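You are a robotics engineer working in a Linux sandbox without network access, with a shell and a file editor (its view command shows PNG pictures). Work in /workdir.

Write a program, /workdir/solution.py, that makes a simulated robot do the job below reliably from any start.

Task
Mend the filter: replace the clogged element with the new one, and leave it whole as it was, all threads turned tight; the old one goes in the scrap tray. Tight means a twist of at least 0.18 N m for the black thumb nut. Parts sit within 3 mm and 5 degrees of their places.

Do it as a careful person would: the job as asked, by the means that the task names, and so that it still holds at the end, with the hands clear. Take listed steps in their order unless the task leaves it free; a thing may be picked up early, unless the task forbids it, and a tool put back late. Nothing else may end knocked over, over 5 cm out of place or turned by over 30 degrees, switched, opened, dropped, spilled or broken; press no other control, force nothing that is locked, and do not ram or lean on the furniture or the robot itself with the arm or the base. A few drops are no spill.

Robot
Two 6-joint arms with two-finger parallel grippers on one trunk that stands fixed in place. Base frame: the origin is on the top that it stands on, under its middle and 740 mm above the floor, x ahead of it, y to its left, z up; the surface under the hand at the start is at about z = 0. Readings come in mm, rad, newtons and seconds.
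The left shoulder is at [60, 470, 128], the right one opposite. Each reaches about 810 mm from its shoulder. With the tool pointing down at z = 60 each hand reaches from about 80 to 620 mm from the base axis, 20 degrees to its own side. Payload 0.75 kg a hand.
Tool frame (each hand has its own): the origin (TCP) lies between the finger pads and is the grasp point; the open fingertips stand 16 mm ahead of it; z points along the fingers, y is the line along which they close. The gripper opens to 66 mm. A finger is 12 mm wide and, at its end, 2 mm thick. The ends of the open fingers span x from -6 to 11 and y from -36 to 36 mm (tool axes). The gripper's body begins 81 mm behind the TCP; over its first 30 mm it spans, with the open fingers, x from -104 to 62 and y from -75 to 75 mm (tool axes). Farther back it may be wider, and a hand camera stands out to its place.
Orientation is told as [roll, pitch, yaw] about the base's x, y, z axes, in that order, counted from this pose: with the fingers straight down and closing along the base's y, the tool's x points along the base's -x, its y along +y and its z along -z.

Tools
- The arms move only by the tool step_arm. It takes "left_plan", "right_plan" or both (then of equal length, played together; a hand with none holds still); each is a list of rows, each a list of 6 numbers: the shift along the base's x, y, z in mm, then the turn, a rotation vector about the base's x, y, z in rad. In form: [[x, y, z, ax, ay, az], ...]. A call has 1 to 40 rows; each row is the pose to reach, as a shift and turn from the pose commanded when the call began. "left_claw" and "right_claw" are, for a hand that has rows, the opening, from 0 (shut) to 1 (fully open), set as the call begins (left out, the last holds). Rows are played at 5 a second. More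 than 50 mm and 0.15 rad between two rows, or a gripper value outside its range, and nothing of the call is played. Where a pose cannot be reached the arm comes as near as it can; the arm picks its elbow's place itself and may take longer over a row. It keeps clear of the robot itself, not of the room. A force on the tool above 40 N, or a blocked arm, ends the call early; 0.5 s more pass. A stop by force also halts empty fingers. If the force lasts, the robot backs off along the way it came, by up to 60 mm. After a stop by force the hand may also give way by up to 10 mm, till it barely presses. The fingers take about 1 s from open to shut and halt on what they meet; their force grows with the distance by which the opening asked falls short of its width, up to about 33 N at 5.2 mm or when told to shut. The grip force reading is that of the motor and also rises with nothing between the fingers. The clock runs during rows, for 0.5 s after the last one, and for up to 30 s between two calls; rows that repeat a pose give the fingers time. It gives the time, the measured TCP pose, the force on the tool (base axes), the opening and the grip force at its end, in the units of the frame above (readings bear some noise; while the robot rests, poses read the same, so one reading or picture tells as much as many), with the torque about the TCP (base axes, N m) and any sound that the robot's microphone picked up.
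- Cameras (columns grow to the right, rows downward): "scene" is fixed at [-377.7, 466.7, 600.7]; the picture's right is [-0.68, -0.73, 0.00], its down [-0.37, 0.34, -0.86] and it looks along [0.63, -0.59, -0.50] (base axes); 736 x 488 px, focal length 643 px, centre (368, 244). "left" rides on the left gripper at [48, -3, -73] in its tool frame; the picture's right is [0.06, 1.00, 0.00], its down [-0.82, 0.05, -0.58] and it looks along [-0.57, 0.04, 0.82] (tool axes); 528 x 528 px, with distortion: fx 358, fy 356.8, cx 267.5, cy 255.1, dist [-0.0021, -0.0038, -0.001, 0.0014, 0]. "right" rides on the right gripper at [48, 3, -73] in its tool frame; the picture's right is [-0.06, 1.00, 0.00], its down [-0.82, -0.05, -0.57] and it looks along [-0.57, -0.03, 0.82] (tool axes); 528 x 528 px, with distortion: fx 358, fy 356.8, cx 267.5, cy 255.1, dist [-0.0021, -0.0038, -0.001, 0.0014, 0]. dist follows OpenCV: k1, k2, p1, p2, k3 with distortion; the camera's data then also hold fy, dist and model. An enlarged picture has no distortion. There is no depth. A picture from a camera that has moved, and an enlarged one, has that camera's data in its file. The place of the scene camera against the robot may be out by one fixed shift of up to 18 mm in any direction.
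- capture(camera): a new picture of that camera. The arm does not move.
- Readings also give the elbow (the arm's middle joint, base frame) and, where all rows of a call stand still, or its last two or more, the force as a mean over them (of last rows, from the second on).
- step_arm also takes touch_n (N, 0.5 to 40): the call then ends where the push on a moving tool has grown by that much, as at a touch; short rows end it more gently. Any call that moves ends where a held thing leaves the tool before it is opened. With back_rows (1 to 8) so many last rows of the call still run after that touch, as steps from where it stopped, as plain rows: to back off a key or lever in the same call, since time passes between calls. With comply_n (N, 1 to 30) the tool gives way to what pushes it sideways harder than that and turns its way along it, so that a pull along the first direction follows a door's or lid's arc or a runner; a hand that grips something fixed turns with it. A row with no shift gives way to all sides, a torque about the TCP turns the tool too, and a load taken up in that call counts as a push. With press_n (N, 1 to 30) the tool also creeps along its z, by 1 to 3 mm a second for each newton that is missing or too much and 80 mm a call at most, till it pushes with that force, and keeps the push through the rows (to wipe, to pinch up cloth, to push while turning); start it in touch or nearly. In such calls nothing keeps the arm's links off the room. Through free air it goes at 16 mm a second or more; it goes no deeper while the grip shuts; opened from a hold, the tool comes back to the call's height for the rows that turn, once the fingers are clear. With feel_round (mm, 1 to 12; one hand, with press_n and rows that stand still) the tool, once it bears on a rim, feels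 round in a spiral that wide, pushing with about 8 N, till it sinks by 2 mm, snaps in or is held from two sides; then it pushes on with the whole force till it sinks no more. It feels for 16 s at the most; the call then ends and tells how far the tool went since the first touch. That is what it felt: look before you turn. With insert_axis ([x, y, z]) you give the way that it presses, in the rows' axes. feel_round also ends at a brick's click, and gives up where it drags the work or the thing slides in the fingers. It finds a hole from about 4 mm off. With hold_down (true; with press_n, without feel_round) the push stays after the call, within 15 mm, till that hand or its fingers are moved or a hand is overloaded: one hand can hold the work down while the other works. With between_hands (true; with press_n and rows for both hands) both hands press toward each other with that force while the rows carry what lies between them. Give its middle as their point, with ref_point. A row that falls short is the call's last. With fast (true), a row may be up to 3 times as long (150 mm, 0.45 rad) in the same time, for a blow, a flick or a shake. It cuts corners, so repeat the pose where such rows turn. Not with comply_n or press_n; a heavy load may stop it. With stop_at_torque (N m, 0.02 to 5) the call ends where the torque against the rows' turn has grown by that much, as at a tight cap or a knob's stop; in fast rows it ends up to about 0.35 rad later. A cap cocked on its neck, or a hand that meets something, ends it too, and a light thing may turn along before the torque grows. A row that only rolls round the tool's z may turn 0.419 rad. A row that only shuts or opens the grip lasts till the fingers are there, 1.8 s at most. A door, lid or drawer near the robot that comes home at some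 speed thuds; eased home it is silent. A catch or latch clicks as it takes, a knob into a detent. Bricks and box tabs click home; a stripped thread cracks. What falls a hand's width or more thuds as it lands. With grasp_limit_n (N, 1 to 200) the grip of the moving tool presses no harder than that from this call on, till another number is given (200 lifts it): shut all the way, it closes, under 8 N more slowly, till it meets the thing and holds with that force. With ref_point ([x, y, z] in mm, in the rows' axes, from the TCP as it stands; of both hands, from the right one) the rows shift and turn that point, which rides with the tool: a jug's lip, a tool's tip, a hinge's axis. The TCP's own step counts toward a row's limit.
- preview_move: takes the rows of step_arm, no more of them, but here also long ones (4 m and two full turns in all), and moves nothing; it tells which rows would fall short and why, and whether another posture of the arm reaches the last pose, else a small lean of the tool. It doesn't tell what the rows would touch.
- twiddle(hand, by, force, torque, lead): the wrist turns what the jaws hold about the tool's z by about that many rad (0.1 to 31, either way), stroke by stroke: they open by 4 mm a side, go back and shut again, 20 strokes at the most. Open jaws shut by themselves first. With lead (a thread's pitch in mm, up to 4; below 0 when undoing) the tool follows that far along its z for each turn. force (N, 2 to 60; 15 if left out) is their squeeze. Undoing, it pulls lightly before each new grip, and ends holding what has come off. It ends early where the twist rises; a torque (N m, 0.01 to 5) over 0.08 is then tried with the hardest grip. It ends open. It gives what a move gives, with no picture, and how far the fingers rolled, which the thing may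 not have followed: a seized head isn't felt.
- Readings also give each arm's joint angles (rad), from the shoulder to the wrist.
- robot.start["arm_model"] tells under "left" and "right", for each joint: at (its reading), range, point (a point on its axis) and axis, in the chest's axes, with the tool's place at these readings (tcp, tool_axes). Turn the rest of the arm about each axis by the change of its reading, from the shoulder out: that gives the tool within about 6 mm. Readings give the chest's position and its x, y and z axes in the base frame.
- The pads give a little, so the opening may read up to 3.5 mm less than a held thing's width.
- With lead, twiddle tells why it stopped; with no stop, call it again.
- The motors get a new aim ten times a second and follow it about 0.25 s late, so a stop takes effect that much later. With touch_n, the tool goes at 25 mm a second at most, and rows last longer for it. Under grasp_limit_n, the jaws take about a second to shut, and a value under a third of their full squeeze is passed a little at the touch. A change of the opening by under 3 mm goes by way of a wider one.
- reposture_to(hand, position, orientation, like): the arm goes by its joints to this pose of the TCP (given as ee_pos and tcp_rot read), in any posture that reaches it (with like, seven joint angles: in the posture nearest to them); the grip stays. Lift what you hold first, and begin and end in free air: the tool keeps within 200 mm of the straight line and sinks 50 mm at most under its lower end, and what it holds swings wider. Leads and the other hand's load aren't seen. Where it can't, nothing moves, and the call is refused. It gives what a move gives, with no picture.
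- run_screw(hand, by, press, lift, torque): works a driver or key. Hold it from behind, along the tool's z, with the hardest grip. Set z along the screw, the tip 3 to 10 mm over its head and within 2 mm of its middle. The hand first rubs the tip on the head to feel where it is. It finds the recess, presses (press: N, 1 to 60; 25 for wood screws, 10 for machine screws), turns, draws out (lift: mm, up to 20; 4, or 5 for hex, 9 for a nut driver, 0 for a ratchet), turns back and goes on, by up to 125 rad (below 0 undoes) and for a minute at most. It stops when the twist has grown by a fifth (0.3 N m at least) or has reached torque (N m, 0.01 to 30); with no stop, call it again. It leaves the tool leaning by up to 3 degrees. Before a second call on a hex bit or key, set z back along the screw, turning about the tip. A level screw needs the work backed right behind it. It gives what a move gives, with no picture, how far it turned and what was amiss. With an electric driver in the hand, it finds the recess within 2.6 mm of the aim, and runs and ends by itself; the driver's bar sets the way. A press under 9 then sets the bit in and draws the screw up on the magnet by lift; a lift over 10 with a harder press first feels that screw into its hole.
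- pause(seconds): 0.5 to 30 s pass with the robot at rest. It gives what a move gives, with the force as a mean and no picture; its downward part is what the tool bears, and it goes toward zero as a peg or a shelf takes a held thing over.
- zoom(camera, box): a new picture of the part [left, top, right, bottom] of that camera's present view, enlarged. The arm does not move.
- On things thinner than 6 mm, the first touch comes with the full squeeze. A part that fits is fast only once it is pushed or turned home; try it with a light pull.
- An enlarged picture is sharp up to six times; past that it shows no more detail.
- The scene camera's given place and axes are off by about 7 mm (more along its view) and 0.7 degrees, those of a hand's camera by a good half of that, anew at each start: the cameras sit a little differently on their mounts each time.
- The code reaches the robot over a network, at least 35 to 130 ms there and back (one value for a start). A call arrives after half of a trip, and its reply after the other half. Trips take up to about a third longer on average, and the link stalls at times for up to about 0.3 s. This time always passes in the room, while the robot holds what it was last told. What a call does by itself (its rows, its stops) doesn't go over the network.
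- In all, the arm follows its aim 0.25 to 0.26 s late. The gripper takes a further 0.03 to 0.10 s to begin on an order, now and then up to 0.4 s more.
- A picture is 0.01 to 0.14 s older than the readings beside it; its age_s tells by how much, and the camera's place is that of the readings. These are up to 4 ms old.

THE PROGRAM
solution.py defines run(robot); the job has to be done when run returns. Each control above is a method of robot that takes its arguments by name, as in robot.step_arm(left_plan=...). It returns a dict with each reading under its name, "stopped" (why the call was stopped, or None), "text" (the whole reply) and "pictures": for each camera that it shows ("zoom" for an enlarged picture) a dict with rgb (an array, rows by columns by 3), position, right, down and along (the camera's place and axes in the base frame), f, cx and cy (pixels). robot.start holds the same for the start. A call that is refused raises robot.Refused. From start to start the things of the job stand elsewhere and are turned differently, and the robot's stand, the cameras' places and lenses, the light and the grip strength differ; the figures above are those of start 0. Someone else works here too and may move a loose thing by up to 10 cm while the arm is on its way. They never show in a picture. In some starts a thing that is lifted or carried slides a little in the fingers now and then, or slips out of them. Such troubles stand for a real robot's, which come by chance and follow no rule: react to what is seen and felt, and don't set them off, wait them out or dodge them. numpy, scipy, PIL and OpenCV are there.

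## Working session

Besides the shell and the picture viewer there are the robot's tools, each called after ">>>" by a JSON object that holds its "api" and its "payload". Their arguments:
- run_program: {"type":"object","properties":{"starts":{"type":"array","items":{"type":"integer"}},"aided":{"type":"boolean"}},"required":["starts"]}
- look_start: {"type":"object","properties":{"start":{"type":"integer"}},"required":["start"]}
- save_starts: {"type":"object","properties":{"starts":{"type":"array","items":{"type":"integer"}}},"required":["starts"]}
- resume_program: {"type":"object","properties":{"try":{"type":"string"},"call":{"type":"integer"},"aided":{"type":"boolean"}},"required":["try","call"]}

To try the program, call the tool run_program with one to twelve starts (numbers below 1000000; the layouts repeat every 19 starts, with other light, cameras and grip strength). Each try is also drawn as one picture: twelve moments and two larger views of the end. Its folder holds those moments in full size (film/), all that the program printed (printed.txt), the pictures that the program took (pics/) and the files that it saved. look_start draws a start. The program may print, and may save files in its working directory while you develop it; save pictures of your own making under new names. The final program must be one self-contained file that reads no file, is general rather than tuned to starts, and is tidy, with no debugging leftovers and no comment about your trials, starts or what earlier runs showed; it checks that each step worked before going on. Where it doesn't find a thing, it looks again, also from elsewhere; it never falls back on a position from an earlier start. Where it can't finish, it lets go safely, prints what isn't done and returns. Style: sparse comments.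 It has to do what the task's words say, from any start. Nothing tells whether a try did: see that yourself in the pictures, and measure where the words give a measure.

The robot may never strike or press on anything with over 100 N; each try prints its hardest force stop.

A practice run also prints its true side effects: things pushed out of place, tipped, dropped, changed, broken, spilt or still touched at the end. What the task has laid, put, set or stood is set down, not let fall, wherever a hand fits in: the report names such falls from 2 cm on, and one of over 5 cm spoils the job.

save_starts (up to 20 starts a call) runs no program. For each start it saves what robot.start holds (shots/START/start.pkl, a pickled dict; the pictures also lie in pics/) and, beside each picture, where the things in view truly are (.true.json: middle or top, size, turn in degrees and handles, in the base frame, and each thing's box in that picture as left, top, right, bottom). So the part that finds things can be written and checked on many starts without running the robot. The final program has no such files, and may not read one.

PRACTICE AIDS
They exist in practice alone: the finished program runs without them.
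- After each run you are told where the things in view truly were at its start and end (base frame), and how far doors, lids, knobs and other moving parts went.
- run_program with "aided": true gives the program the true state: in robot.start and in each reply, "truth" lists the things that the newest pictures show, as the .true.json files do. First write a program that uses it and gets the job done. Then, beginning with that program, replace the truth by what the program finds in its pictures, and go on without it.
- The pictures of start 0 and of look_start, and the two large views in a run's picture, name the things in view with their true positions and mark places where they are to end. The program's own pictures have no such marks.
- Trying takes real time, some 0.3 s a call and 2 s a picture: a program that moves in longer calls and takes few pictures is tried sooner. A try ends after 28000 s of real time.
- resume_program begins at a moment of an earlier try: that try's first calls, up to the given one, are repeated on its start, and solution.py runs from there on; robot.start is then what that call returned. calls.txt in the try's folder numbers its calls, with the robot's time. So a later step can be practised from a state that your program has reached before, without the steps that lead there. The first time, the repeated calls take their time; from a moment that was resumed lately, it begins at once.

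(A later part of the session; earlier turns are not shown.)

```bash
cd /workdir; sed -n 1,520p solution.py
```

```text
"""Replaces the clogged element of the vacuum filter. Lengths are in mm, angles in rad."""
import contextlib
import itertools
from dataclasses import dataclass, field, replace

import cv2
import numpy as np
from scipy import ndimage
from scipy.spatial import Delaunay
from scipy.spatial.transform import Rotation

UP = np.array([0.0, 0.0, 1.0])
DOWN = np.diag([-1.0, 1.0, -1.0])
SCREWS = np.array([[x, y, 11.0] for x in (-35, 35) for y in (-50, 50)])
ROD_TIP = 123.4
PITCH = 1.0
STANDING = (2, 2, 2, 0.01, 0.01, 0.01)
ASLANT = (2, 2, 2, 0.03, 0.03, 0.03)
LYING = (2, 2, 2, 0.02, 0.02, 0.08)
SHADES = {"dark": (-0.8, -0.8, -0.8), "blue": (-1.5, -1.5, 3), "pale": (3, -6, 3), "clear": (5, -10, 5),
          "orange": (1.5, -1.5, 0)}


@dataclass(eq=False)
class Part:
    """A round part. Its pose is the middle of its top and the axis that points out of the top.

    Its figure serves to find it and its edges to measure it; other edges show when it lies or stands on its head.
    Each entry is a cylinder: radius, depths of its two ends, the stretches of its outline that show, and the shade
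    by which the inside stands out. The last of the inverted edges tells best which way up it stands.
    """
    name: str
    width: float
    height: float
    seat: float
    grip_depth: float
    figure: tuple
    edges: tuple
    lying_edges: tuple
    inverted_edges: tuple = ()
    bright_caps: bool = None
    fitted: bool = True
    fell: bool = False
    top: np.ndarray = None
    axis: np.ndarray = field(default_factory=UP.copy)

    def middle(self):
        return self.top - self.axis * self.height / 2

    def upright(self):
        return self.axis[2] > 0.9

    def lying(self):
        return abs(self.axis[2]) < 0.5

    def resting(self, axis):
        """The part as it looks with its axis so."""
        if axis[2] > 0.9:
            return self
        edges = self.inverted_edges if axis[2] < -0.5 else self.lying_edges
        return replace(self, edges=edges, figure=[edge for edge in edges if edge[-1] != "any"], bright_caps=None)

    def extent(self, top, axis):
        ring = heading(np.arange(8) * np.pi / 4) @ onto(UP, axis).T * self.width * 0.55
        return np.vstack([top + ring, top - axis * self.height + ring])


CAP = (19.85, 0.5, 3.6, "upper lower", "blue")
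NEW_ELEMENT = Part("new element", width=39.0, height=56.0, seat=107.0, grip_depth=17.0,
                   figure=(CAP, (19.5, 0.5, 56.0, "upper lower sides", "pale")),
                   edges=(CAP, (19.85, 3.6, 55.6, "lower", "blue"),
                          (5.1, 0.0, 0.0, "ring", "any"), (4.1, 1.0, 1.0, "ring", "any")),
                   lying_edges=(CAP, (19.85, 52.4, 55.6, "upper lower", "blue"), (19.2, 4.0, 52.0, "sides", "any")),
                   bright_caps=True, fitted=False)
OLD_ELEMENT = replace(NEW_ELEMENT, name="clogged element", grip_depth=12.0, bright_caps=False, fitted=True, figure=(CAP,))
BOWL = Part("bowl", width=57.0, height=72.0, seat=116.0, grip_depth=17.0,
            figure=((28.0, 2.5, 72.0, "upper lower sides", "clear"),),
            edges=((25.5, 0.0, 0.0, "ring", "any"), (29.0, 4.0, 4.0, "ring", "any"), (3.75, 0.0, 0.0, "ring", "any"),
                   (26.3, 8.0, 8.0, "upper", "any"), (28.95, 4.0, 72.0, "lower", "any"), (28.6, 4.0, 72.0, "sides", "any")),
            lying_edges=((28.9, 4.0, 72.0, "lower sides", "clear"), (25.5, 0.0, 0.0, "upper", "clear"),
                         (28.9, 68.0, 72.0, "sides", "any"), (29.0, 4.0, 4.0, "upper", "any")),
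            inverted_edges=((28.9, 4.0, 72.0, "upper lower sides", "clear"), (26.5, 72.0, 72.0, "ring", "any"),
                            (3.75, 0.0, 0.0, "ring", "any"), (3.75, 4.0, 4.0, "ring", "any")))
CAP_IN_BOWL = ((19.85, 9.5, 9.5, "ring", "any"),) * 2
NUT = Part("thumb nut", width=29.0, height=19.0, seat=135.0, grip_depth=0.0,
           figure=((14.5, 0.9, 12.0, "upper lower", "dark"), (14.5, 0.9, 12.0, "upper lower", "pale")),
           edges=((15.0, 0.9, 13.0, "upper", "dark"), (14.75, 0.9, 13.0, "lower", "any"),
                  (3.4, 0.6, 0.6, "ring", "any"), (4.05, 0.0, 0.0, "ring", "any")),
           lying_edges=((14.8, 0.5, 13.0, "upper lower sides", "dark"), (7.0, 15.0, 19.0, "lower sides", "dark")),
           inverted_edges=((14.8, 0.9, 13.0, "upper lower", "dark"), (3.4, 18.4, 18.4, "ring", "any"),
                           (6.4, 19.0, 19.0, "ring", "any"), (7.0, 18.5, 18.5, "ring", "any")))


class Trouble(Exception):
    pass


def turn(vector):
    return Rotation.from_rotvec(vector).as_matrix()


def turn_of(matrix):
    return Rotation.from_matrix(matrix).as_rotvec()


def norm(v):
    return np.linalg.norm(v, axis=-1)


def unit(v):
    return v / np.maximum(norm(v), 1e-9)[..., None]


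def dot(a, b):
    return (a * b).sum(-1)


def flat(v):
    return v * [1, 1, 0]


def heading(angle):
    return np.stack([np.cos(angle), np.sin(angle), np.zeros_like(angle)], -1)


def pointing_down(yaw, lean=0.0):
    return turn(UP * yaw) @ turn([0, -lean, 0]) @ DOWN


def onto(a, b):
    """The least rotation that takes the direction a to b."""
    across = np.cross(a, b)
    return turn(unit(across) * np.arctan2(norm(across), a @ b))


def lattice(*ranges):
    return np.stack(np.meshgrid(*ranges, indexing="ij"), -1)


def level_grid(centre, half, step):
    a = np.arange(-half, half + step / 2, step)
    return centre + lattice(a, a, [0.0])[:, :, 0]


def best_motion(points, normals, gaps, pivot, sigma, scale, gone=0.0):
    """The shift and turn about the pivot that move points by the gaps along their normals, heedless of strays."""
    rows, x = np.c_[normals, np.cross(points - pivot, normals)] * sigma, np.zeros(6)
    for width in (8, 4, 2, 1, 1, 1):
        weight = 1 / ((width * scale) ** 2 + (rows @ x - gaps) ** 2)
        x = np.linalg.solve(rows.T @ (rows * weight[:, None]) + np.eye(6), rows.T @ (weight * gaps) - gone / sigma)
    return x * sigma


class View:
    """A picture with its camera, and the pose and opening of the fingers that stand in it."""

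    def __init__(self, picture, position=None, axes=None, hand=None):
        self.picture, self.hand = picture, hand
        self.position = np.array(picture["position"], float) if position is None else position
        self.axes = np.c_[picture["right"], picture["down"], picture["along"]] if axes is None else axes
        self.focal = np.array([picture["f"], picture.get("fy", picture["f"])])
        self.centre = np.array([picture["cx"], picture["cy"]])
        self.size = np.array(picture["rgb"].shape[1::-1])

    def moved(self, shift, rotation, pivot):
        def carry(point):
            return pivot + shift + rotation @ (point - pivot)
        hand = self.hand and (carry(self.hand[0]), rotation @ self.hand[1], self.hand[2])
        return View(self.picture, carry(self.position), rotation @ self.axes, hand)

    def project(self, points):
        local = (points - self.position) @ self.axes
        x, y = (local[..., i] / np.maximum(local[..., 2], 1.0) for i in (0, 1))
        k1, k2, p1, p2 = self.picture.get("dist", np.zeros(4))[:4]
        r = np.minimum(x * x + y * y, 2.0)
        gain = 1 + r * (k1 + r * k2)
        return self.centre + self.focal * np.stack([x * gain + 2 * p1 * x * y + p2 * (r + 2 * x * x),
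                                                    y * gain + 2 * p2 * x * y + p1 * (r + 2 * y * y)], -1)

    def pixel_size(self, point):
        return max((point - self.position) @ self.axes[:, 2], 1.0) / self.focal[0]

    def shows(self, points):
        pixels = self.project(points)
        seen = np.all((pixels > 2) & (pixels < self.size - 2), -1)
        if self.hand:
            tcp, rotation, opening = self.hand
            eye, ray = (self.position - tcp) @ rotation, (points - self.position) @ rotation
            way = np.maximum((12 - eye[0]) / np.minimum(ray[..., 0], -1e-3),
                             (opening / 2 - 1.5 - eye[1] * np.sign(ray[..., 1])) / np.maximum(abs(ray[..., 1]), 1e-3))
            hit = eye + ray * way[..., None]
            seen &= (way > 1) | (hit[..., 2] > 18) | (hit[..., 0] < -4)
        return seen

    def colours(self, points, blur=0.7):
        pixels = (self.project(points) - 0.5).reshape(-1, 2).T[::-1]
        image = cv2.GaussianBlur(self.picture["rgb"].astype(np.float32), (0, 0), blur)
        values = [ndimage.map_coordinates(image[..., i], pixels, order=1, mode="nearest") for i in range(3)]
        return np.stack(values, -1).reshape(points.shape)

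    def contrast(self, shade, points, outward, span):
        """How much the shade falls across each point of an outline; about 1 at a plain edge."""
        blur = np.clip(0.3 * span / self.pixel_size(points.reshape(-1, 3).mean(0)), 0.7, 6)
        pair = self.colours(np.stack([points - span * outward, points + span * outward]), blur)
        return measure(shade, pair[0] - pair[1]) / (pair.mean((0, -1)) + 15)

    def edges(self, shade, points, outward, reach):
        """How far out from each point of an outline the picture's edge lies, and how strong it is."""
        pixel = self.pixel_size(points.mean(0))
        step = max(reach / 16, pixel / 2)
        offsets = np.arange(-21, 22) * step
        profile = self.colours(points[:, None] + offsets[:, None] * outward[:, None], max(0.7, step / pixel))
        slope = measure(shade, -6 * ndimage.gaussian_filter1d(profile, 1.2, order=1, axis=1))
        slope /= profile.mean((1, 2))[:, None] + 15
        near = np.maximum(1 - 0.6 * (offsets / reach) ** 2, 0)
        best = (np.sqrt(np.maximum(slope, 0)) * near)[:, 1:-1].argmax(1) + 1
        a, b, c = (slope[np.arange(len(best)), best + i] for i in (-1, 0, 1))
        return offsets[best] + step * np.clip(0.5 * (a - c) / np.minimum(a - 2 * b + c, -1e-9), -1, 1), b


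def measure(shade, colours):
    return 6 * norm(colours) if shade == "any" else colours @ np.array(SHADES[shade], np.float32)


def greenness(colours):
    return -measure("pale", colours) / (colours.mean(-1) + 15)


def is_mat(colours, view):
    """Judges by the usual green of the picture, for each camera has its own cast."""
    green = greenness(view.picture["rgb"][::4, ::4].astype(np.float32))
    return greenness(colours) > 0.76 * np.median(np.append(green[green > 0.45], 1.0))


def is_tray(colours):
    return measure("orange", colours) > 0.6 * (colours.mean(-1) + 15)


def outline(eye, top, axis, radius, start, end, stretches, count):
    """Points on the outline of cylinders as seen from the eye, and the outward directions there."""
    top, axis = top[..., None, :], axis[..., None, :]
    height = dot(eye - top, axis)
    radial = eye - top - height[..., None] * axis
    front, side = unit(radial), unit(np.cross(axis, radial))
    graze = np.arccos(np.minimum(radius / np.maximum(norm(radial), 1e-6), 1))
    t = (np.arange(count) + 0.5) / count * 2 - 1
    near, far = t * graze, np.pi + t * (np.pi - graze)
    points, outward = [], []
    for stretch in stretches.split():
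        angle, depth = {"upper": (np.where(height > -start, far, near), start),
                        "lower": (np.where(height < -end, far, near), end),
                        "sides": (np.sign(t) * graze, (start + abs(t) * (end - start))[:, None]),
                        "ring": (np.pi * t + 0 * graze, start)}[stretch]
        spoke = np.cos(angle)[..., None] * front + np.sin(angle)[..., None] * side
        point = top - depth * axis + radius * spoke
        normal = spoke
        if stretch != "sides":
            normal = unit(np.cross(np.cross(axis, spoke), point - eye))
            away = spoke if stretch == "ring" else spoke + axis * (1e-3 if stretch == "upper" else -1e-3)
            normal = normal * np.sign(dot(normal, away))[..., None]
        points.append(point)
        outward.append(normal)
    return np.concatenate(points, -2), np.concatenate(outward, -2)


def trace(view, edges, top, axis, reach, faint=0.15):
    """The edges that the picture shows near a part's pose: points, normals, gaps, and how many were looked for."""
    found, wanted = [], 0
    for radius, start, end, stretches, shade in edges:
        points, outward = outline(view.position, top, axis, radius, start, end, stretches, 36)
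        gaps, strength = view.edges(shade, points, outward, min(reach, radius / 2))
        spread = norm(np.gradient(view.project(points), axis=0)) > 0.3
        seen = view.shows(points) & view.shows(points + outward) & spread
        found.append(np.c_[points, outward, gaps][seen & (strength > faint)])
        wanted += seen.sum()
    found = np.vstack(found)
    return found[:, :3], found[:, 3:6], found[:, 6], wanted


def refine(view, edges, top, axis, sigma):
    """Fits a part's pose to the picture; also gives the share of its edges that agree."""
    gone, fine = np.zeros(6), 0.12 + 0.3 * view.pixel_size(top)
    for reach in np.geomspace(3.0, 4 * fine, 4):
        points, normals, gaps, _ = trace(view, edges, top, axis, reach)
        motion = best_motion(points, normals, gaps, top, np.array(sigma, float), max(fine, reach / 8), gone)
        top, axis, gone = top + motion[:3], turn(motion[3:]) @ axis, gone + motion
    _, _, gaps, wanted = trace(view, edges, top, axis, 8 * fine, 0.25)
    return top, axis, np.sum(abs(gaps) < 2 * fine + 0.1) / max(wanted, 60)


def likeness(view, figure, tops, axes, span, count=8):
    """How well a figure stands out at each of many poses, up to 1."""
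    scores = []
    for *cylinder, shade in figure:
        points, outward = outline(view.position, tops, axes, *cylinder, count)
        seen = view.shows(points)
        score = np.clip(view.contrast(shade, points, outward, span), -0.5, 1)
        scores.append((score * seen).sum(-1) / np.maximum(seen.sum(-1), 0.8 * seen.shape[-1]))
    return np.mean(scores, 0)


def best_poses(view, figure, tops, axes, step, count):
    """Those of the given poses at which a figure stands out most, well apart and best first, with their scores."""
    tops, axes = (a.reshape(-1, 3) for a in np.broadcast_arrays(tops, axes))
    score, seen, found = np.zeros(len(tops)), view.shows(tops), []
    if seen.any():
        score[seen] = likeness(view, figure, tops[seen], axes[seen], *((0.6, 16) if step <= 1 else (0.9 * step, 8)))
    while len(found) < count and score.max() > 0.2:
        best = score.argmax()
        found.append((tops[best], axes[best], score[best]))
        score[norm(tops - tops[best]) + 40 * norm(axes - axes[best]) < 4 * step] = 0
    return found


def locate(view, part, tops, axes, step, sigma=STANDING):
    """Poses near the given ones where the part may be: top, axis and share of agreeing edges; best first."""
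    poses = best_poses(view, part.edges if step <= 1 else part.figure, tops, axes, step, 5)
    return sorted((refine(view, part.edges, top, axis, sigma) for top, axis, _ in poses), key=lambda fit: -fit[2])


def colour_agrees(view, part, top):
    """Tells the new element from the clogged one by its cap, seen from above."""
    red, _, blue = np.median(view.colours(top + 13 * heading(np.arange(7))), 0)
    return part.bright_caps in (None, blue > 1.9 * red + 28)


def locate_fallen(view, part, middle, slack):
    """Poses in which a part may rest near a place, be it upright, on its side or on its head, with their scores."""
    span, sideways = np.arange(-slack, slack + 1, 2), heading(np.arange(24) * np.pi / 24)
    floor, fits = flat(middle) + lattice(span, span, [-6, 0, 6])[..., None, :], []
    rests = [(UP[None], part.height, STANDING), (sideways, part.width, LYING)]
    if part.inverted_edges:
        rests += [(-sideways, part.width, LYING), (-UP[None], part.height, STANDING)]
    for axes, height, sigma in rests:
        shape = part.resting(axes[0])
        poses = locate(view, shape, floor + (UP * height + axes * part.height) / 2, axes, 2.0, sigma)
        for top, axis, _ in poses[:1]:
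            depths = np.arange(-6, 7, 2)[:, None] * unit(top - view.position)
            poses += locate(view, shape, level_grid(top, 2, 1.0)[..., None, :] + depths, axis, 1.0, sigma)
        for top, axis, share in poses:
            if axis[2] < -0.5:
                share *= 0.5 + 0.7 * likeness(view, shape.edges[-1:], top, axis, 0.6, 16)
            if colour_agrees(view, shape, top):
                fits.append((top, axis, share * likeness(view, shape.figure, top, axis, 1.2, 16)))
    return sorted(fits, key=lambda fit: -fit[2])


def find_mount(view, opening):
    """How far a hand camera (view in tool axes) truly sits from its given place, told by the open fingers."""
    y, points, outward = opening / 2, [], []
    for side in ([1, -1, 1], [1, 1, 1]):
        for a, b, count in (([7.95, y, 16], [-0.35, y, 16], 10), ([-1.6, y, 14.5], [-5.35, y, -8], 16),
                            ([13.35, y + 5.3, -2], [9.35, y + 0.55, 14.5], 16)):
            line = np.linspace(a, b, count) * side
            points.append(line)
            outward.append(unit(np.cross(line - view.position, line[-1] - line[0])) * side[1])
    points, outward = np.vstack(points), np.vstack(outward)
    span = np.arange(-12, 12.1, 1.0)
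    shifts = lattice(span, span, np.arange(-16, 17, 2)).reshape(-1, 3)
    mount = shifts[np.clip(view.contrast("dark", points - shifts[:, None], outward, 0.8), -0.5, 0.5).mean(1).argmax()]
    for reach in (1.4, 0.9, 0.6):
        gaps, strength = view.edges("dark", points - mount, outward, reach)
        good = strength > 0.15
        mount = mount - best_motion(points[good], outward[good], gaps[good], 0.0,
                                    np.array([4, 4, 5, 1e-6, 1e-6, 1e-6]), 0.12, np.r_[-mount, 0, 0, 0])[:3]
    return mount, np.mean(good & (abs(gaps) < 0.3))


def screw_spots(view, centre, half):
    """Places on the level of the plate's screws that look like a bright ring round a dark hole, and how much so."""
    step = 0.25
    grid = level_grid(flat(centre) + UP * SCREWS[0, 2], half, step)
    grey = view.colours(grid, 0.5).mean(2)
    r = np.hypot(*np.mgrid[-14:15, -14:15]) * step
    window = ((r < 3.3) / np.sum(r < 3.3)).astype(np.float32)
    ring = np.interp(r, [1.5, 2.4], [0, 1]).astype(np.float32)
    ring -= (ring * window).sum()
    ring /= np.sqrt((ring ** 2 * window).sum())
    spread = cv2.filter2D(grey ** 2, -1, window) - cv2.filter2D(grey, -1, window) ** 2
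    match = cv2.filter2D(grey, -1, ring * window) / np.sqrt(np.maximum(spread, 0) + 9)
    peaks = np.argwhere(((match == ndimage.maximum_filter(match, 9)) & (match > 0.78))[1:-1, 1:-1]) + 1
    spots = []
    for i, j in peaks[np.argsort(-match[tuple(peaks.T)])[:14]]:
        fine = [0.5 * (a - c) / min(a - 2 * b + c, -1e-9) for a, b, c in (match[i - 1:i + 2, j], match[i, j - 1:j + 2])]
        spots.append([*(grid[i, j, :2] + step * np.array(fine)), match[i, j]])
    return np.array(spots).reshape(-1, 3)


def match_screws(spots, screws, slack, swing):
    """Pairs of a screw and the spot where it shows, for the pattern shifted and turned within the given bounds."""
    seen, model = spots[:, 0] + 1j * spots[:, 1], screws[:, 0] + 1j * screws[:, 1]
    best, pairs = 0.0, []
    for (i, j), (a, b) in itertools.product(itertools.permutations(range(len(seen)), 2),
                                            itertools.combinations(range(4), 2)):
        spin = (seen[j] - seen[i]) / (model[b] - model[a])
        placed = (model - model[a]) * spin + seen[i]
        shift = abs(placed.mean() - model.mean())
        if abs(abs(spin) - 1) > 0.12 or abs(np.angle(spin)) > swing or shift > slack:
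            continue
        gaps = abs(placed[:, None] - seen)
        hits = [(k, gaps[k].argmin()) for k in range(4) if gaps[k].min() < min(5, slack)]
        score = sum(spots[n, 2] for _, n in hits) - shift / 100
        if score > best:
            best, pairs = score, [(screws[k], np.r_[spots[n, :2], screws[k, 2]]) for k, n in hits]
    return pairs


def line_up(eye, pairs, pivot, sigma, scale):
    """The shift and turn about the pivot that put each pair's first point on the line of sight to its second."""
    model, seen = (np.array(points) for points in zip(*pairs))
    rays = unit(seen - eye)
    across = unit(np.cross(rays, [1.0, 0, 0]))
    normals = np.vstack([across, np.cross(rays, across)])
    shift, rotation = np.zeros(3), np.eye(3)
    for width in (30, 10, 3, 1, 1):
        points = np.tile((model - pivot) @ rotation.T + pivot + shift, (2, 1))
        gaps = dot(eye - points, normals)
        motion = best_motion(points, normals, gaps, pivot + shift, sigma, width * scale, np.r_[shift, turn_of(rotation)])
        shift, rotation = shift + motion[:3], turn(motion[3:]) @ rotation
    return shift, rotation, abs(gaps).max()


class Rig:
    """The robot and its latest readings."""

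    def __init__(self, robot):
        self.robot, self.state = robot, robot.start

    def step(self, **arguments):
        """Tells whether the move ended early."""
        self.state = self.robot.step_arm(**arguments)
        return bool(self.state["stopped"]) or "out of reach" in self.state["text"]

    def picture(self, camera, box=None):
        if box is None:
            return self.robot.capture(camera=camera)["pictures"][camera]
        return self.robot.zoom(camera=camera, box=box)["pictures"]["zoom"]


class Arm:
    """One arm. Poses are true ones: the readings, corrected by joint offsets that its camera has measured.

    The aim is what the joints were last told; the play tells where each stands in its dead band, from -1 to 1.
    """

    def __init__(self, rig, side):
        self.rig, self.side = rig, side
        model = rig.robot.start["arm_model"][side]
        self.used = [j for j, axis in enumerate(model["axis"]) if np.any(axis)]
        chest = np.array(rig.state["chest position"])
        self.axes = unit(np.array(model["axis"])[self.used])
        self.pivots = np.array(model["point"])[self.used] + chest
        self.zero, self.limits = np.array(model["at"])[self.used], np.array(model["range"])[self.used]
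        self.tcp = np.array(model["tcp"]) + chest
        self.tool = Rotation.from_matrix(np.array(model["tool_axes"]).T).as_matrix()
        self.offsets, self.play, self.failed_rotations = np.zeros(6), np.zeros(6), []
        self.aim = self.eye = self.load = self.load_top = self.load_axis = self.load_height = None

    def read(self, name):
        return np.array(self.rig.state[f"{self.side}_{name}"], float)

    def chain(self, q):
        """The tool's position, rotation and Jacobian at the given joint angles."""
        rotation, shift, axes, pivots = np.eye(3), np.zeros(3), [], []
        for axis, pivot, own in zip(self.axes, self.pivots, turn(self.axes * (q - self.zero)[:, None])):
            axes.append(rotation @ axis)
            pivots.append(rotation @ pivot + shift)
            shift = shift + rotation @ (pivot - own @ pivot)
            rotation = rotation @ own
        tcp = rotation @ self.tcp + shift
        return tcp, rotation @ self.tool, np.vstack([np.cross(axes, tcp - np.array(pivots)).T, np.transpose(axes)])

    def solve(self, position, rotation, q):
        """Joint angles for a pose, from q on; None where there are none."""
        scale = np.array([1, 1, 1, 200, 200, 200])
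        for _ in range(40):
            p, r, jac = self.chain(q)
            error = np.r_[position - p, turn_of(rotation @ r.T)] * scale
            if norm(error) < 0.02:
                return q
            jac = jac * scale[:, None]
            step = np.linalg.solve(jac.T @ jac + 20 * np.eye(6), jac.T @ error)
            q = q + step * min(1.0, 0.4 / abs(step).max())
        return None

    def posture(self, position, rotation, spare_roll=-np.inf):
        """Joint angles for a pose well within reach, with the wrist bent and the elbow off the side wall; else None."""
        q = self.solve(position, rotation, self.zero)
        if q is None:
            return None
        q[5] = (q[5] + np.pi) % (2 * np.pi) - np.pi
        shoulder, upper = turn(self.axes[:2] * (q - self.zero)[:2, None])
        outward = (shoulder @ upper @ (self.pivots[2] - self.pivots[1]))[1] * np.sign(self.pivots[0, 1])
        room = np.minimum(q - self.offsets - self.limits[:, 0], self.limits[:, 1] - q + self.offsets)
        return q if outward < 55 and q[4] > 0.3 and np.all(room > [0.1, 0.05, 0.45, 0.1, 0.05, spare_roll]) else None

    def reaches(self, position, rotation, lift):
        return all(self.posture(position + UP * height, rotation, 0.4) is not None for height in (0, lift))

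    def within_reach(self, position, rotation):
        """The position, drawn toward the middle of the arm's reach as far as need be."""
        for _ in range(30):
            if self.posture(position, rotation) is not None:
                return position
            spoke = position - self.pivots[1]
            position = position + 8 * unit(350 * unit(flat(spoke)) - flat(spoke) - 0.3 * UP * spoke[2])
        raise Trouble(f"a pose is out of the {self.side} arm's reach")

    def detour(self, start, end):
        """Places to go by, so that the arm does not fold so far that its elbow swings out to the side wall."""
        shoulder, way = flat(self.pivots[0]), flat(end - start)
        nearest = flat(start) + way * np.clip((shoulder - start) @ way / max(way @ way, 1), 0, 1) - shoulder
        cuts_in = norm(nearest) < min(210, *(norm(flat(place - shoulder)) - 15 for place in (start, end)))
        return [shoulder + 270 * unit(nearest)] if cuts_in else []

    def bearing(self, position):
        return np.arctan2(*(position - self.pivots[0])[1::-1])

    def joints(self):
        """The joint readings are coarse; the tool's read pose refines them."""
```

```bash
cd /workdir; sed -n 520,1010p solution.py
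```

```text
        """The joint readings are coarse; the tool's read pose refines them."""
        q = self.read("joint angles")[self.used]
        p, r, jac = self.chain(q)
        rotation = Rotation.from_euler("xyz", self.read("tcp_rot")).as_matrix() @ DOWN
        weight = 1 / np.array([0.12] * 3 + [0.002] * 3)
        error, jac = np.r_[self.read("ee_pos") - p, turn_of(rotation @ r.T)] * weight, jac * weight[:, None]
        return q + np.linalg.solve(jac.T @ jac + np.eye(6) / 0.0007 ** 2, jac.T @ error) + self.offsets

    def pose(self):
        return self.chain(self.joints())[:2]

    def correct(self, shift, rotation, pivot):
        """Takes note that the hand truly stands so much shifted and turned about the pivot."""
        q = self.joints()
        p, r, _ = self.chain(q)
        true = self.solve(pivot + shift + rotation @ (p - pivot), rotation @ r, q)
        if true is not None:
            self.offsets = self.offsets + true - q

    def lag(self, q):
        """How far each joint sags from its aim, and how far it trails it through friction."""
        reach = norm(flat(self.chain(q)[0] - self.pivots[0]))
        return np.array([[0, -0.039 * reach, -7.5, 0, 0, 0], [2.3, 0.03 * reach, 6.5, 2, 4, 2.5]]) / 1000

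    def take_aim(self):
        """Commands a pose outright, so that the aim is known."""
        q = self.joints() - self.offsets
        self.aim, self.play = q + self.lag(q)[0], np.zeros(6)
        p, r, _ = self.chain(self.aim)
        orientation = Rotation.from_matrix(r @ DOWN).as_euler("xyz")
        with contextlib.suppress(self.rig.robot.Refused):
            self.rig.state = self.rig.robot.reposture_to(hand=self.side, position=p.tolist(),
                                                         orientation=orientation.tolist(),
                                                         like=self.read("joint angles").tolist())

    def follow(self, path, claw=None, **options):
        """Plays a path of joint angles, with each joint's lag taken up beforehand. Tells whether it was stopped."""
        if claw is not None:
            options[f"{self.side}_claw"] = float(np.clip(claw / 66, 0, 1))
        for first in range(0, len(path), 40):
            goals = np.vstack([self.joints(), path[first:first + 40]]) - self.offsets
            play, aims = self.play, []
            sag, band = self.lag(goals[0])
            strain = np.clip(self.aim - goals[0] - sag - band * play, -band - 0.003, band + 0.003)
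            for last, goal in zip(goals, goals[1:]):
                play = np.where(abs(goal - last) > 5e-4, np.sign(goal - last), play)
                sag, band = self.lag(goal)
                aims.append(goal + sag + band * play + strain)
            p0, r0, _ = self.chain(self.aim)
            rows = [[*(p - p0), *turn_of(r @ r0.T)] for p, r, _ in map(self.chain, aims)]
            stopped = self.rig.step(**{f"{self.side}_plan": np.round(rows, 5).tolist()}, **options)
            q = self.joints() - self.offsets
            sag, band = self.lag(q)
            self.aim, self.play = aims[-1], np.clip((aims[-1] - q - sag - strain) / band, -1, 1)
            if stopped:
                self.take_aim()
            if self.load and self.read("opening") < self.load.width - 12:
                self.load.fell = True
                raise Trouble(f"the {self.unload().name} slipped out of the fingers")
            if stopped:
                return True
        return False

    def go(self, position, rotation=None, pace=25.0, **options):
        """Moves along a straight line; pace is the longest row."""
        path = [self.joints()]
        p0, r0, _ = self.chain(path[0])
        rotation = r0 if rotation is None else rotation
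        goal = self.posture(position, rotation, 0.1)
        roll = 0.0 if goal is None or abs(goal[5] - path[0][5]) < 0.8 else goal[5] - path[0][5]
        roll *= np.sign(self.axes[5] @ self.tool[:, 2])
        spin = turn_of(rotation @ turn(-UP * roll) @ r0.T)
        count = int(np.ceil(1.5 * max(norm(position - p0) / pace, (norm(spin) + abs(roll)) / 0.1, 0.1)))
        for t in np.linspace(0, 1, count + 1)[1:]:
            t = t * t * (3 - 2 * t)
            path.append(self.solve(p0 + t * (position - p0), turn(t * spin) @ r0 @ turn(UP * t * roll), path[-1]))
            if path[-1] is None:
                raise Trouble(f"a move leads out of the {self.side} arm's reach")
        return self.follow(path[1:], **options)

    def rise(self, height, **options):
        p, r = self.pose()
        return self.go(p + UP * height, r, **options)

    def settle(self, position, rotation, tolerance=0.5, height=1.5, point=np.zeros(3), tries=8):
        """Brings a point of the tool (tool axes) to where it lies in the given pose; the wrist does the last bit."""
        if norm(self.pose()[0] - position) > 6 + height or norm(turn_of(rotation @ self.pose()[1].T)) > 0.04:
            self.go(position, rotation, pace=15)
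        weight = np.array([1, 1, 0.5, 50, 50, 30])
        for _ in range(tries):
            q = self.joints()
            p, r, jac = self.chain(q)
            jac[:3] += np.cross(jac[3:].T, r @ point).T
            error = np.r_[position + rotation @ point - p - r @ point, turn_of(rotation @ r.T)]
            near = abs(error[2]) < height and norm(error[3:5]) < 0.02 and norm(error[:2]) < 2.5
            if near and norm(error[:2]) < tolerance:
                return True
            if near and r[2, 2] < -0.97:
                step = np.r_[0, 0, 0, np.linalg.solve(jac[:2, 3:5], error[:2]), 0]
            else:
                if abs(np.linalg.solve(jac, error)[1]) < 0.004:
                    jac[:, 1] = 0
                jac *= weight[:, None]
                step = np.linalg.solve(jac.T @ jac + 200 * np.eye(6), jac.T @ (error * weight))
            self.follow([q + 0.85 * step] * 2)
        return False

    def roll_to(self, angle, pace=0.4, **options):
        """Turns the last joint alone; on the right arm, a growing angle does a thread up."""
        q = self.joints()
        rolls = np.linspace(0, angle - q[5], int(np.ceil(abs(angle - q[5]) / pace)) + 1)
        return self.follow(q + rolls[:, None] * np.eye(6)[5], **options)

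    def feel_round(self):
        """Presses down and feels round for the hole."""
        self.rig.step(**{f"{self.side}_plan": [[0] * 6] * 5}, press_n=8, feel_round=3, insert_axis=[0, 0, -1])
        self.take_aim()

    def twist(self):
        """The torque against a clockwise roll."""
        return -self.read("moment") @ self.pose()[1][:, 2]

    def claw(self, opening, **options):
        travel = abs(opening - self.read("opening")) if opening else 20
        return self.follow([self.joints()] * int(2 + travel / 15), claw=opening, **options)

    def hold(self, part, up=UP):
        """Takes note of the gripped part, which is to be set down with the given direction upward."""
        p, r = self.pose()
        self.load, self.load_height = part, part.height if abs(up @ part.axis) > 0.7 else part.width
        self.load_top = (part.middle() + up * self.load_height / 2 - p) @ r * [1, 0, 1]
        self.load_axis = unit(up @ r * [1, 0, 1])

    def held(self):
        """The top and the upward direction of the part in the fingers."""
        p, r = self.pose()
        return p + r @ self.load_top, r @ self.load_axis

    def foot_height(self):
        return self.held()[0][2] - self.load_height

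    def unload(self):
        part, self.load = self.load, None
        part.top = self.held()[0]
        return part

    def pose_for(self, foot, rotation):
        """The hand's pose, near the rotation, that holds the part upright with its foot at the place."""
        rotation = onto(rotation @ self.load_axis, UP) @ rotation
        return foot + UP * self.load_height - rotation @ self.load_top, rotation

    def measure_load(self):
        """Measures how the part sits in the fingers; it may have slid and tipped in them."""
        if self.load.fell:
            return False
        (top, axis), (p, r) = self.held(), self.pose()
        view = self.look(self.load.extent(top, axis), 10)
        tops = top + lattice(np.arange(-4, 5), [0], np.arange(-6, 23))[..., None, :] @ r.T
        axes = turn(np.arange(-3, 4)[:, None] * 0.05 * r[:, 1]) @ axis
        fits = locate(view, self.load, tops, axes, 1.0, ASLANT)
        if not fits or fits[0][2] < 0.6:
            return False
        self.load_top, self.load_axis = (fits[0][0] - p) @ r, fits[0][1] @ r
        return True

    def camera(self, position, rotation):
        """The camera as it stands with the hand in a pose."""
        return self.eye.moved(position, rotation, np.zeros(3))

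    def look(self, points=None, margin=4.0):
        """A picture of the hand's camera, enlarged round the points if any are given."""
        p, r = self.pose()
        camera, box = self.camera(p, r), None
        if points is not None:
            pixels, margin = camera.project(points), margin / camera.pixel_size(points.mean(0))
            low, high = np.maximum(pixels.min(0) - margin, 0), np.minimum(pixels.max(0) + margin, camera.size)
            half = camera.size / 2 * np.clip(((high - low) / camera.size).max(), 1 / 6, 1)
            middle = np.clip((low + high) / 2, half, camera.size - half)
            box = np.r_[middle - half, middle + half].round().astype(int).tolist()
        view = View(self.rig.picture(self.side, box), camera.position, camera.axes, (p, r, float(self.read("opening"))))
        return view

    def measure_mount(self):
        """Finds the camera's true place on the hand."""
        p, r, _ = self.chain(self.joints() - self.offsets)
        given = View(self.rig.picture(self.side)).moved(-p, r.T, p)
        mount, share = find_mount(given, float(self.read("opening")))
        self.eye = given.moved(mount, np.eye(3), np.zeros(3))
        return share > 0.7


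def hand_points():
    """Points on the underside of the hand's body with its camera, and on its open fingers, in tool axes."""
    body = [lattice(np.linspace(-104, 62, 9), np.linspace(-75, 75, 8), [-81]),
            lattice([30, 50, 70], [-22, 0, 22], [-55]), lattice([-45, 0, 45], [-45, 0, 45], [-120, -160])]
    fingers = [lattice(xs, [-y, -33, 33, y], [z])
               for z, xs, y in ((16, (-3, 11), 37), (0, (-6, 16), 43), (-25, (-10, 22), 52), (-55, (-15, 30), 70))]
    return [np.vstack([points.reshape(-1, 3) for points in group]) for group in (body, fingers)]


class Table:
    """Which places of the table were seen to be bare (1), covered (-1) or not at all (0)."""
    STEP = 5.0

    def __init__(self):
        self.cells = level_grid(np.array([250.0, 0, 0]), 450, self.STEP)
        self.state = np.zeros(self.cells.shape[:2], int)

    def note(self, view):
        bare, seen = is_mat(view.colours(self.cells, 1.5), view), view.shows(self.cells)
        self.state[seen & ~bare & (self.state == 0)] = -1
        self.state[seen & bare] = 1

    def at(self, values, point):
        return values.flat[self.distance(point).argmin()]

    def distance(self, point):
        return norm(flat(self.cells - point))

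    def room(self):
        return ndimage.distance_transform_edt(~ndimage.binary_opening(self.state < 1, np.ones((2, 2)))) * self.STEP

    def relief(self):
        """Whatever covers the table is taken to rise steeply from its front edge, and sheer from its sides."""
        covered = self.state < 0
        depth = ndimage.maximum_filter(ndimage.distance_transform_edt(covered, (1, 6)), (1, 17))
        return np.clip(1.4 * self.STEP * (depth * covered - 1), 0, 265)

    def lumps(self, view, part):
        """Places where the picture shows something of about the part's size, the likeliest first."""
        cells, size = self.cells + UP * part.width / 2, (part.width + part.height) / 2 / self.STEP
        colours = view.colours(cells, 1.0)
        covered = view.shows(cells) * 1.0 * ~(is_mat(colours, view) | is_tray(colours))
        score = ndimage.gaussian_filter(covered, size / 4) - ndimage.gaussian_filter(covered, size * 0.7)
        peaks = (score == ndimage.maximum_filter(score, int(size))) & (score > 0.3)
        return cells[peaks][np.argsort(-score[peaks])]


class Job:
    HAND = hand_points()
    LOOKOUTS = {"right": [(130, -40, 0), (240, -40, 0), (70, -190, 0), (200, -200, 0), (270, -330, 0),
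                          (230, -130, 1.5), (320, -60, 0.6), (150, -230, -1.3), (40, -230, 3.1)],
                "left": [(110, 150, 0), (240, 130, 0), (70, 230, 0), (250, 290, 0), (200, 30, 0),
                         (230, 130, -1.5), (320, 60, -0.6), (150, 230, 1.3)]}
    LOOKOUT_HEIGHT = 285.0
    TRUNK_ROOM = 125.0
    LEANS = (0, 0.1, 0.2, 0.3, 0.4, 0.5, 0.6, -0.2, -0.4)
    SWING = 2.6
    LEAD = PITCH * SWING / np.pi
    TWIST = 0.36

    def __init__(self, robot):
        self.rig, self.table = Rig(robot), Table()
        self.right, self.left = Arm(self.rig, "right"), Arm(self.rig, "left")
        self.parts = [replace(part) for part in (NUT, BOWL, OLD_ELEMENT, NEW_ELEMENT)]
        self.nut, self.bowl, self.old, self.new = self.parts
        self.centre, self.yaw, self.tray, self.tight = None, 0.0, None, False

    # Getting about

    def heights(self, spare=None):
        """How high things stand on each place of the table, leaving one part out."""
        heights = self.table.relief()
        columns = [(np.zeros(3), 45, 70), (np.zeros(3), 20, 200)]
        if self.centre is not None:
            heights[self.table.distance(self.centre) < 110] = 0
            columns += [(self.centre, 66, 45)] + [(self.centre, 5, ROD_TIP)] * (not (spare and spare.fitted))
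        if self.tray is not None:
            heights[self.table.distance(self.tray) < 130] = 0
            columns.append((self.tray, 100, 35))
        for part in self.parts:
            if part.top is not None and not part.fitted:
                heights[self.table.distance(part.top) < 45] = 0
            if part.top is not None and part is not spare and not (spare and spare.fitted and part.fitted):
                columns.append((part.top, part.width / 2 + 3, part.top[2]))
        for place, radius, height in columns:
            heights = np.where(self.table.distance(place) < radius, np.maximum(heights, height), heights)
        return heights

    def crowding(self, position, rotation, heights):
        """By how much the hand's body and its fingers fall short of a safe distance from things."""
        near, short = (heights > 0) & (self.table.distance(position) < 190), 0
        for points in self.HAND:
            gaps = (position + points @ rotation.T)[:, None] - (self.table.cells[near] + UP * heights[near][:, None])
            gaps[..., 2] = np.maximum(gaps[..., 2], 0)
            short += 25 - norm(gaps).min(initial=25)
        return short

    def best_rotation(self, arm, poses, lift, spare=None):
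        """Of the poses that the arm reaches, also when lifted, the rotation that keeps clearest and leans least."""
        heights = self.heights(spare)

        def cost(pose):
            position, rotation = pose
            ahead = heading(self.yaw if arm is self.right else arm.bearing(position))
            lean, swing = np.arccos(np.clip([-rotation[2, 2], -unit(flat(rotation[:, 0])) @ ahead], -1, 1))
            repeats = sum(norm(turn_of(rotation @ other.T)) < 0.4 for other in arm.failed_rotations[1:])
            return self.crowding(position, rotation, heights) + 30 * lean + 2 * swing + 6 * repeats

        for position, rotation in sorted(poses, key=cost):
            if arm.reaches(position, rotation, lift):
                return rotation
        raise Trouble(f"a place is out of the {arm.side} arm's reach")

    def yaws(self):
        return self.yaw + np.arange(-11, 13) * np.pi / 12

    def safe_level(self, arm, start, end):
        """The height at which the hand and its load clear the things between two places."""
        way, cells = flat(end - start), self.table.cells
        along = np.clip(dot(cells - start, way) / max(way @ way, 1), 0, 1)
        aside, heights = norm(flat(cells - start - along[..., None] * way)), self.heights()
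        hang = max(16, arm.load_height + arm.load_top[2]) if arm.load else 16
        return np.clip(max(heights[aside < 55].max() + hang + 22, heights[aside < 125].max() - 35), 165, 300)

    def travel(self, arm, position, rotation, **options):
        """Goes up as far as the things on the way ask for, across, and down; round its own shoulder, it keeps off."""
        (p, r), stages = arm.pose(), []
        if norm(flat(position - p)) > 15 or norm(turn_of(rotation @ r.T)) > 0.3:
            detour = arm.detour(p, position)
            level = max(self.safe_level(arm, *leg) for leg in zip([p] + detour, detour + [position]))
            if p[2] < level - 5:
                stages.append((arm.within_reach(flat(p) + UP * level, r), r))
            stages += [(arm.within_reach(place + UP * max(level, p[2]), r), r) for place in detour]
            if position[2] < level - 5:
                stages.append((arm.within_reach(flat(position) + UP * level, rotation), rotation))
        if any(arm.go(*stage, **options) for stage in stages + [(position, rotation)]):
            raise Trouble(f"the {arm.side} arm was stopped on its way")

    def rest(self, arm):
        self.travel(arm, np.array([260, np.sign(arm.pivots[0, 1]) * 350, self.LOOKOUT_HEIGHT]), DOWN, claw=66)

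    def lookouts(self, arm):
        """Pictures of the table from on high, each with the place that lies in its middle."""
        for x, y, yaw in self.LOOKOUTS[arm.side]:
            rotation = pointing_down(yaw)
            self.travel(arm, arm.within_reach(np.array([x, y, self.LOOKOUT_HEIGHT]), rotation), rotation)
            view = arm.look()
            if arm.offsets.any() and not arm.load:
                self.table.note(view)
            yield view, np.array([x, y, 0]) + 60 * heading(yaw)

    def look_down(self, arm, place, height):
        rotation = pointing_down(arm.bearing(place) / 2)
        place = flat(place) + 40 * rotation[:, 0]
        place = unit(place) * max(norm(place), self.TRUNK_ROOM)
        self.travel(arm, arm.within_reach(place + UP * max(height, self.safe_level(arm, place, place)), rotation), rotation)
        return arm.look()

    # The filter

    def screws(self):
        return self.centre + SCREWS @ turn(UP * self.yaw).T

    def on_seat(self, part):
        return replace(part, fitted=True, top=self.centre + UP * part.seat, axis=UP)

    def sight_filter(self, arm, mark, slack, swing, least):
        """The filter's shift and turn about the rod's tip as the hand's camera sees it, or None.

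        The screws lie in one plane, so a fitted part (the mark) is needed to tell an unknown tilt.
        """
        tip = self.centre + UP * ROD_TIP
        top = self.centre + UP * mark.seat if mark else tip
        view = arm.look(np.vstack([self.screws(), top + UP * 15]), 6 + slack * 0.6)
        pairs = match_screws(screw_spots(view, self.centre, 70 + slack), self.screws(), slack, swing)
        if len(pairs) < least:
            return None
        sigma = np.array([20, 20, 20, 0.06, 0.06, 0.06 + swing] if mark else [0.7, 0.7, 0.7, 0.003, 0.003, 0.004])
        scale = 0.06 + 0.2 * view.pixel_size(self.centre)
        shift, rotation, misfit = line_up(view.position, pairs, tip, sigma, scale)
        if mark:
            half, depth = (5, 0.3) if len(pairs) == 4 else (20, 3)
            fits = locate(view.moved(-rotation.T @ shift, rotation.T, tip), mark, level_grid(top, half, 1.0), UP, 1.0,
                          (2, 2, depth, 0.01, 0.01, 0.01))
            if not fits or fits[0][2] < 0.5:
                return None
            pairs.append((top, tip + shift + rotation @ (fits[0][0] - tip)))
            shift, rotation, misfit = line_up(view.position, pairs, tip, sigma, scale)
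        return (shift, rotation) if misfit < 1.5 and rotation[2, 2] > 0.97 else None

    def fix_filter(self, arm, height):
        """Measures the filter from above; its axis and its foot correct the arm's tilt and height."""
        self.travel(arm, arm.within_reach(self.centre + UP * height, DOWN), DOWN)
        sight = self.sight_filter(arm, self.nut, 35, np.pi / 2, 3)
        if sight:
            (shift, rotation), p = sight, arm.pose()[0]
            level = onto(rotation[:, 2], UP)
            foot = p + level @ (self.centre + UP * ROD_TIP + shift - rotation[:, 2] * ROD_TIP - p)
            arm.correct(-UP * foot[2], level, p)
            self.centre, self.yaw = flat(foot), self.yaw + turn_of(level @ rotation)[2]
        return bool(sight)

    def find_filter(self, arm):
        """Looks for the nut, and for the screws round it before coming nearer."""
        for view, middle in self.lookouts(arm):
            tops = level_grid(middle + UP * self.nut.seat, 170, 2.5)
            for place, _, score in best_poses(view, self.nut.figure[:1], tops, UP, 2.5, 2):
                self.centre, self.yaw = flat(place), 0.0
                if score > 0.8 and self.fix_filter(arm, self.LOOKOUT_HEIGHT):
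                    any(self.fix_filter(arm, height) for height in (210, 190, 230))
                    for part in (self.nut, self.bowl, self.old):
                        part.top = self.centre + UP * part.seat
                    return
        raise Trouble("the filter was not found")

    def take_bearings(self, arm, mark=None):
        """Corrects the arm's pose by the filter: a little by the screws alone, or afresh with a mark."""
        sight = self.sight_filter(arm, mark, *((45, 0.2) if mark else (4, 0.03)), 2)
        if sight:
            shift, rotation = sight
            arm.correct(-rotation.T @ shift, rotation.T, self.centre + UP * ROD_TIP)
        return bool(sight)

    def face_filter(self, arm, part, height):
        """Goes to the nearest place so high over a part's seat from which the camera sees all the screws."""
        rotation = self.grip_rotation(arm, self.on_seat(part))
        for back in range(0, 200, 8):
            place = self.centre + UP * (part.seat + height) + back * unit(flat(rotation[:, 0]))
            if arm.camera(place, rotation).project(self.screws())[:, 1].min() > (15 if arm.offsets.any() else 60):
                break
        self.travel(arm, arm.within_reach(place, rotation), rotation)

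    def square_up(self, arm, mark):
        sights = 0
        for height in (60, 60, 85, 45, 110):
            self.face_filter(arm, mark, height)
            sights += self.take_bearings(arm, mark)
            if sights == 2:
                break
        if not sights:
            raise Trouble(f"the {arm.side} hand does not see the filter")

    # Finding the parts

    def pinpoint(self, arm, part, slack, more_edges=()):
        """Measures a part's place from near by."""
        view, shape = arm.look(part.extent(part.top, part.axis), slack + 6), part.resting(part.axis)
        rises = np.arange(-6, 13 if part.fitted else 7, 2)[:, None]
        tops = level_grid(part.top, slack, 1.0)[..., None, :] + UP * rises
        shape = replace(shape, edges=shape.edges + more_edges)
        fits = locate(view, shape, tops, part.axis, 1.0, LYING if part.lying() else STANDING)
        if not fits or fits[0][2] < 0.6:
            return False
        part.top, part.axis = fits[0][0], fits[0][1] if part.lying() else part.axis
        return True

    def see_on_rod(self, arm, part):
        slack = 4 if arm is self.right else 12
        for height in (60, 85, 45):
            self.face_filter(arm, part, height)
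            self.take_bearings(arm)
            guess = self.on_seat(part)
            if (self.pinpoint(arm, guess, slack) and norm(flat(guess.top - self.centre)) < slack
                    or part is self.bowl and self.see_hanging(arm, guess)):
                part.top, part.axis, part.fitted = guess.top, guess.axis, True
                return True
        return False

    def see_hanging(self, arm, bowl):
        """Looks for the bowl hanging aslant on the rod's tip, with its hole beside it."""
        perch = self.centre + UP * (ROD_TIP + 4)
        view = arm.look(bowl.extent(perch, UP), 12)
        top, axis, share = max((refine(view, bowl.edges, perch + 6 * way, unit(UP + 0.17 * way), ASLANT)
                                for way in heading(np.arange(24) * np.pi / 12)), key=lambda fit: fit[2])
        bowl.top, bowl.axis = top, axis
        return share > 0.66

    def spy(self, view, part, near, half, least):
        """The places where the picture may show the part standing on the table."""
        step, heights, places = np.clip(half / 60, 2, 3), self.heights(), []
        for top, _, share in locate(view, part, level_grid(flat(near) + UP * part.height, half, step), UP, step):
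            score = share * likeness(view, part.figure, top, UP, 2.0)
            if ((score > least or share > 0.8) and colour_agrees(view, part, top) and self.table.at(heights, top) < 150
                    and all(norm(top - place) > 20 for place in places)):
                places.append(top)
        return places

    def see_on_table(self, arm, part, near):
        for top in self.spy(self.look_down(arm, near, 210), part, near, 120, 0.45):
            part.top, part.axis, part.fitted = top, UP, False
            if part.fell:
                self.make_out(arm, part, part.middle())
            return True
        return False

    def find_standing(self, arm, part):
        if part.top is not None and self.see_on_table(arm, part, part.top):
            return True
        return any(self.see_on_table(arm, part, top)
                   for view, middle in self.lookouts(arm) for top in self.spy(view, part, middle, 240, 0.35))
```

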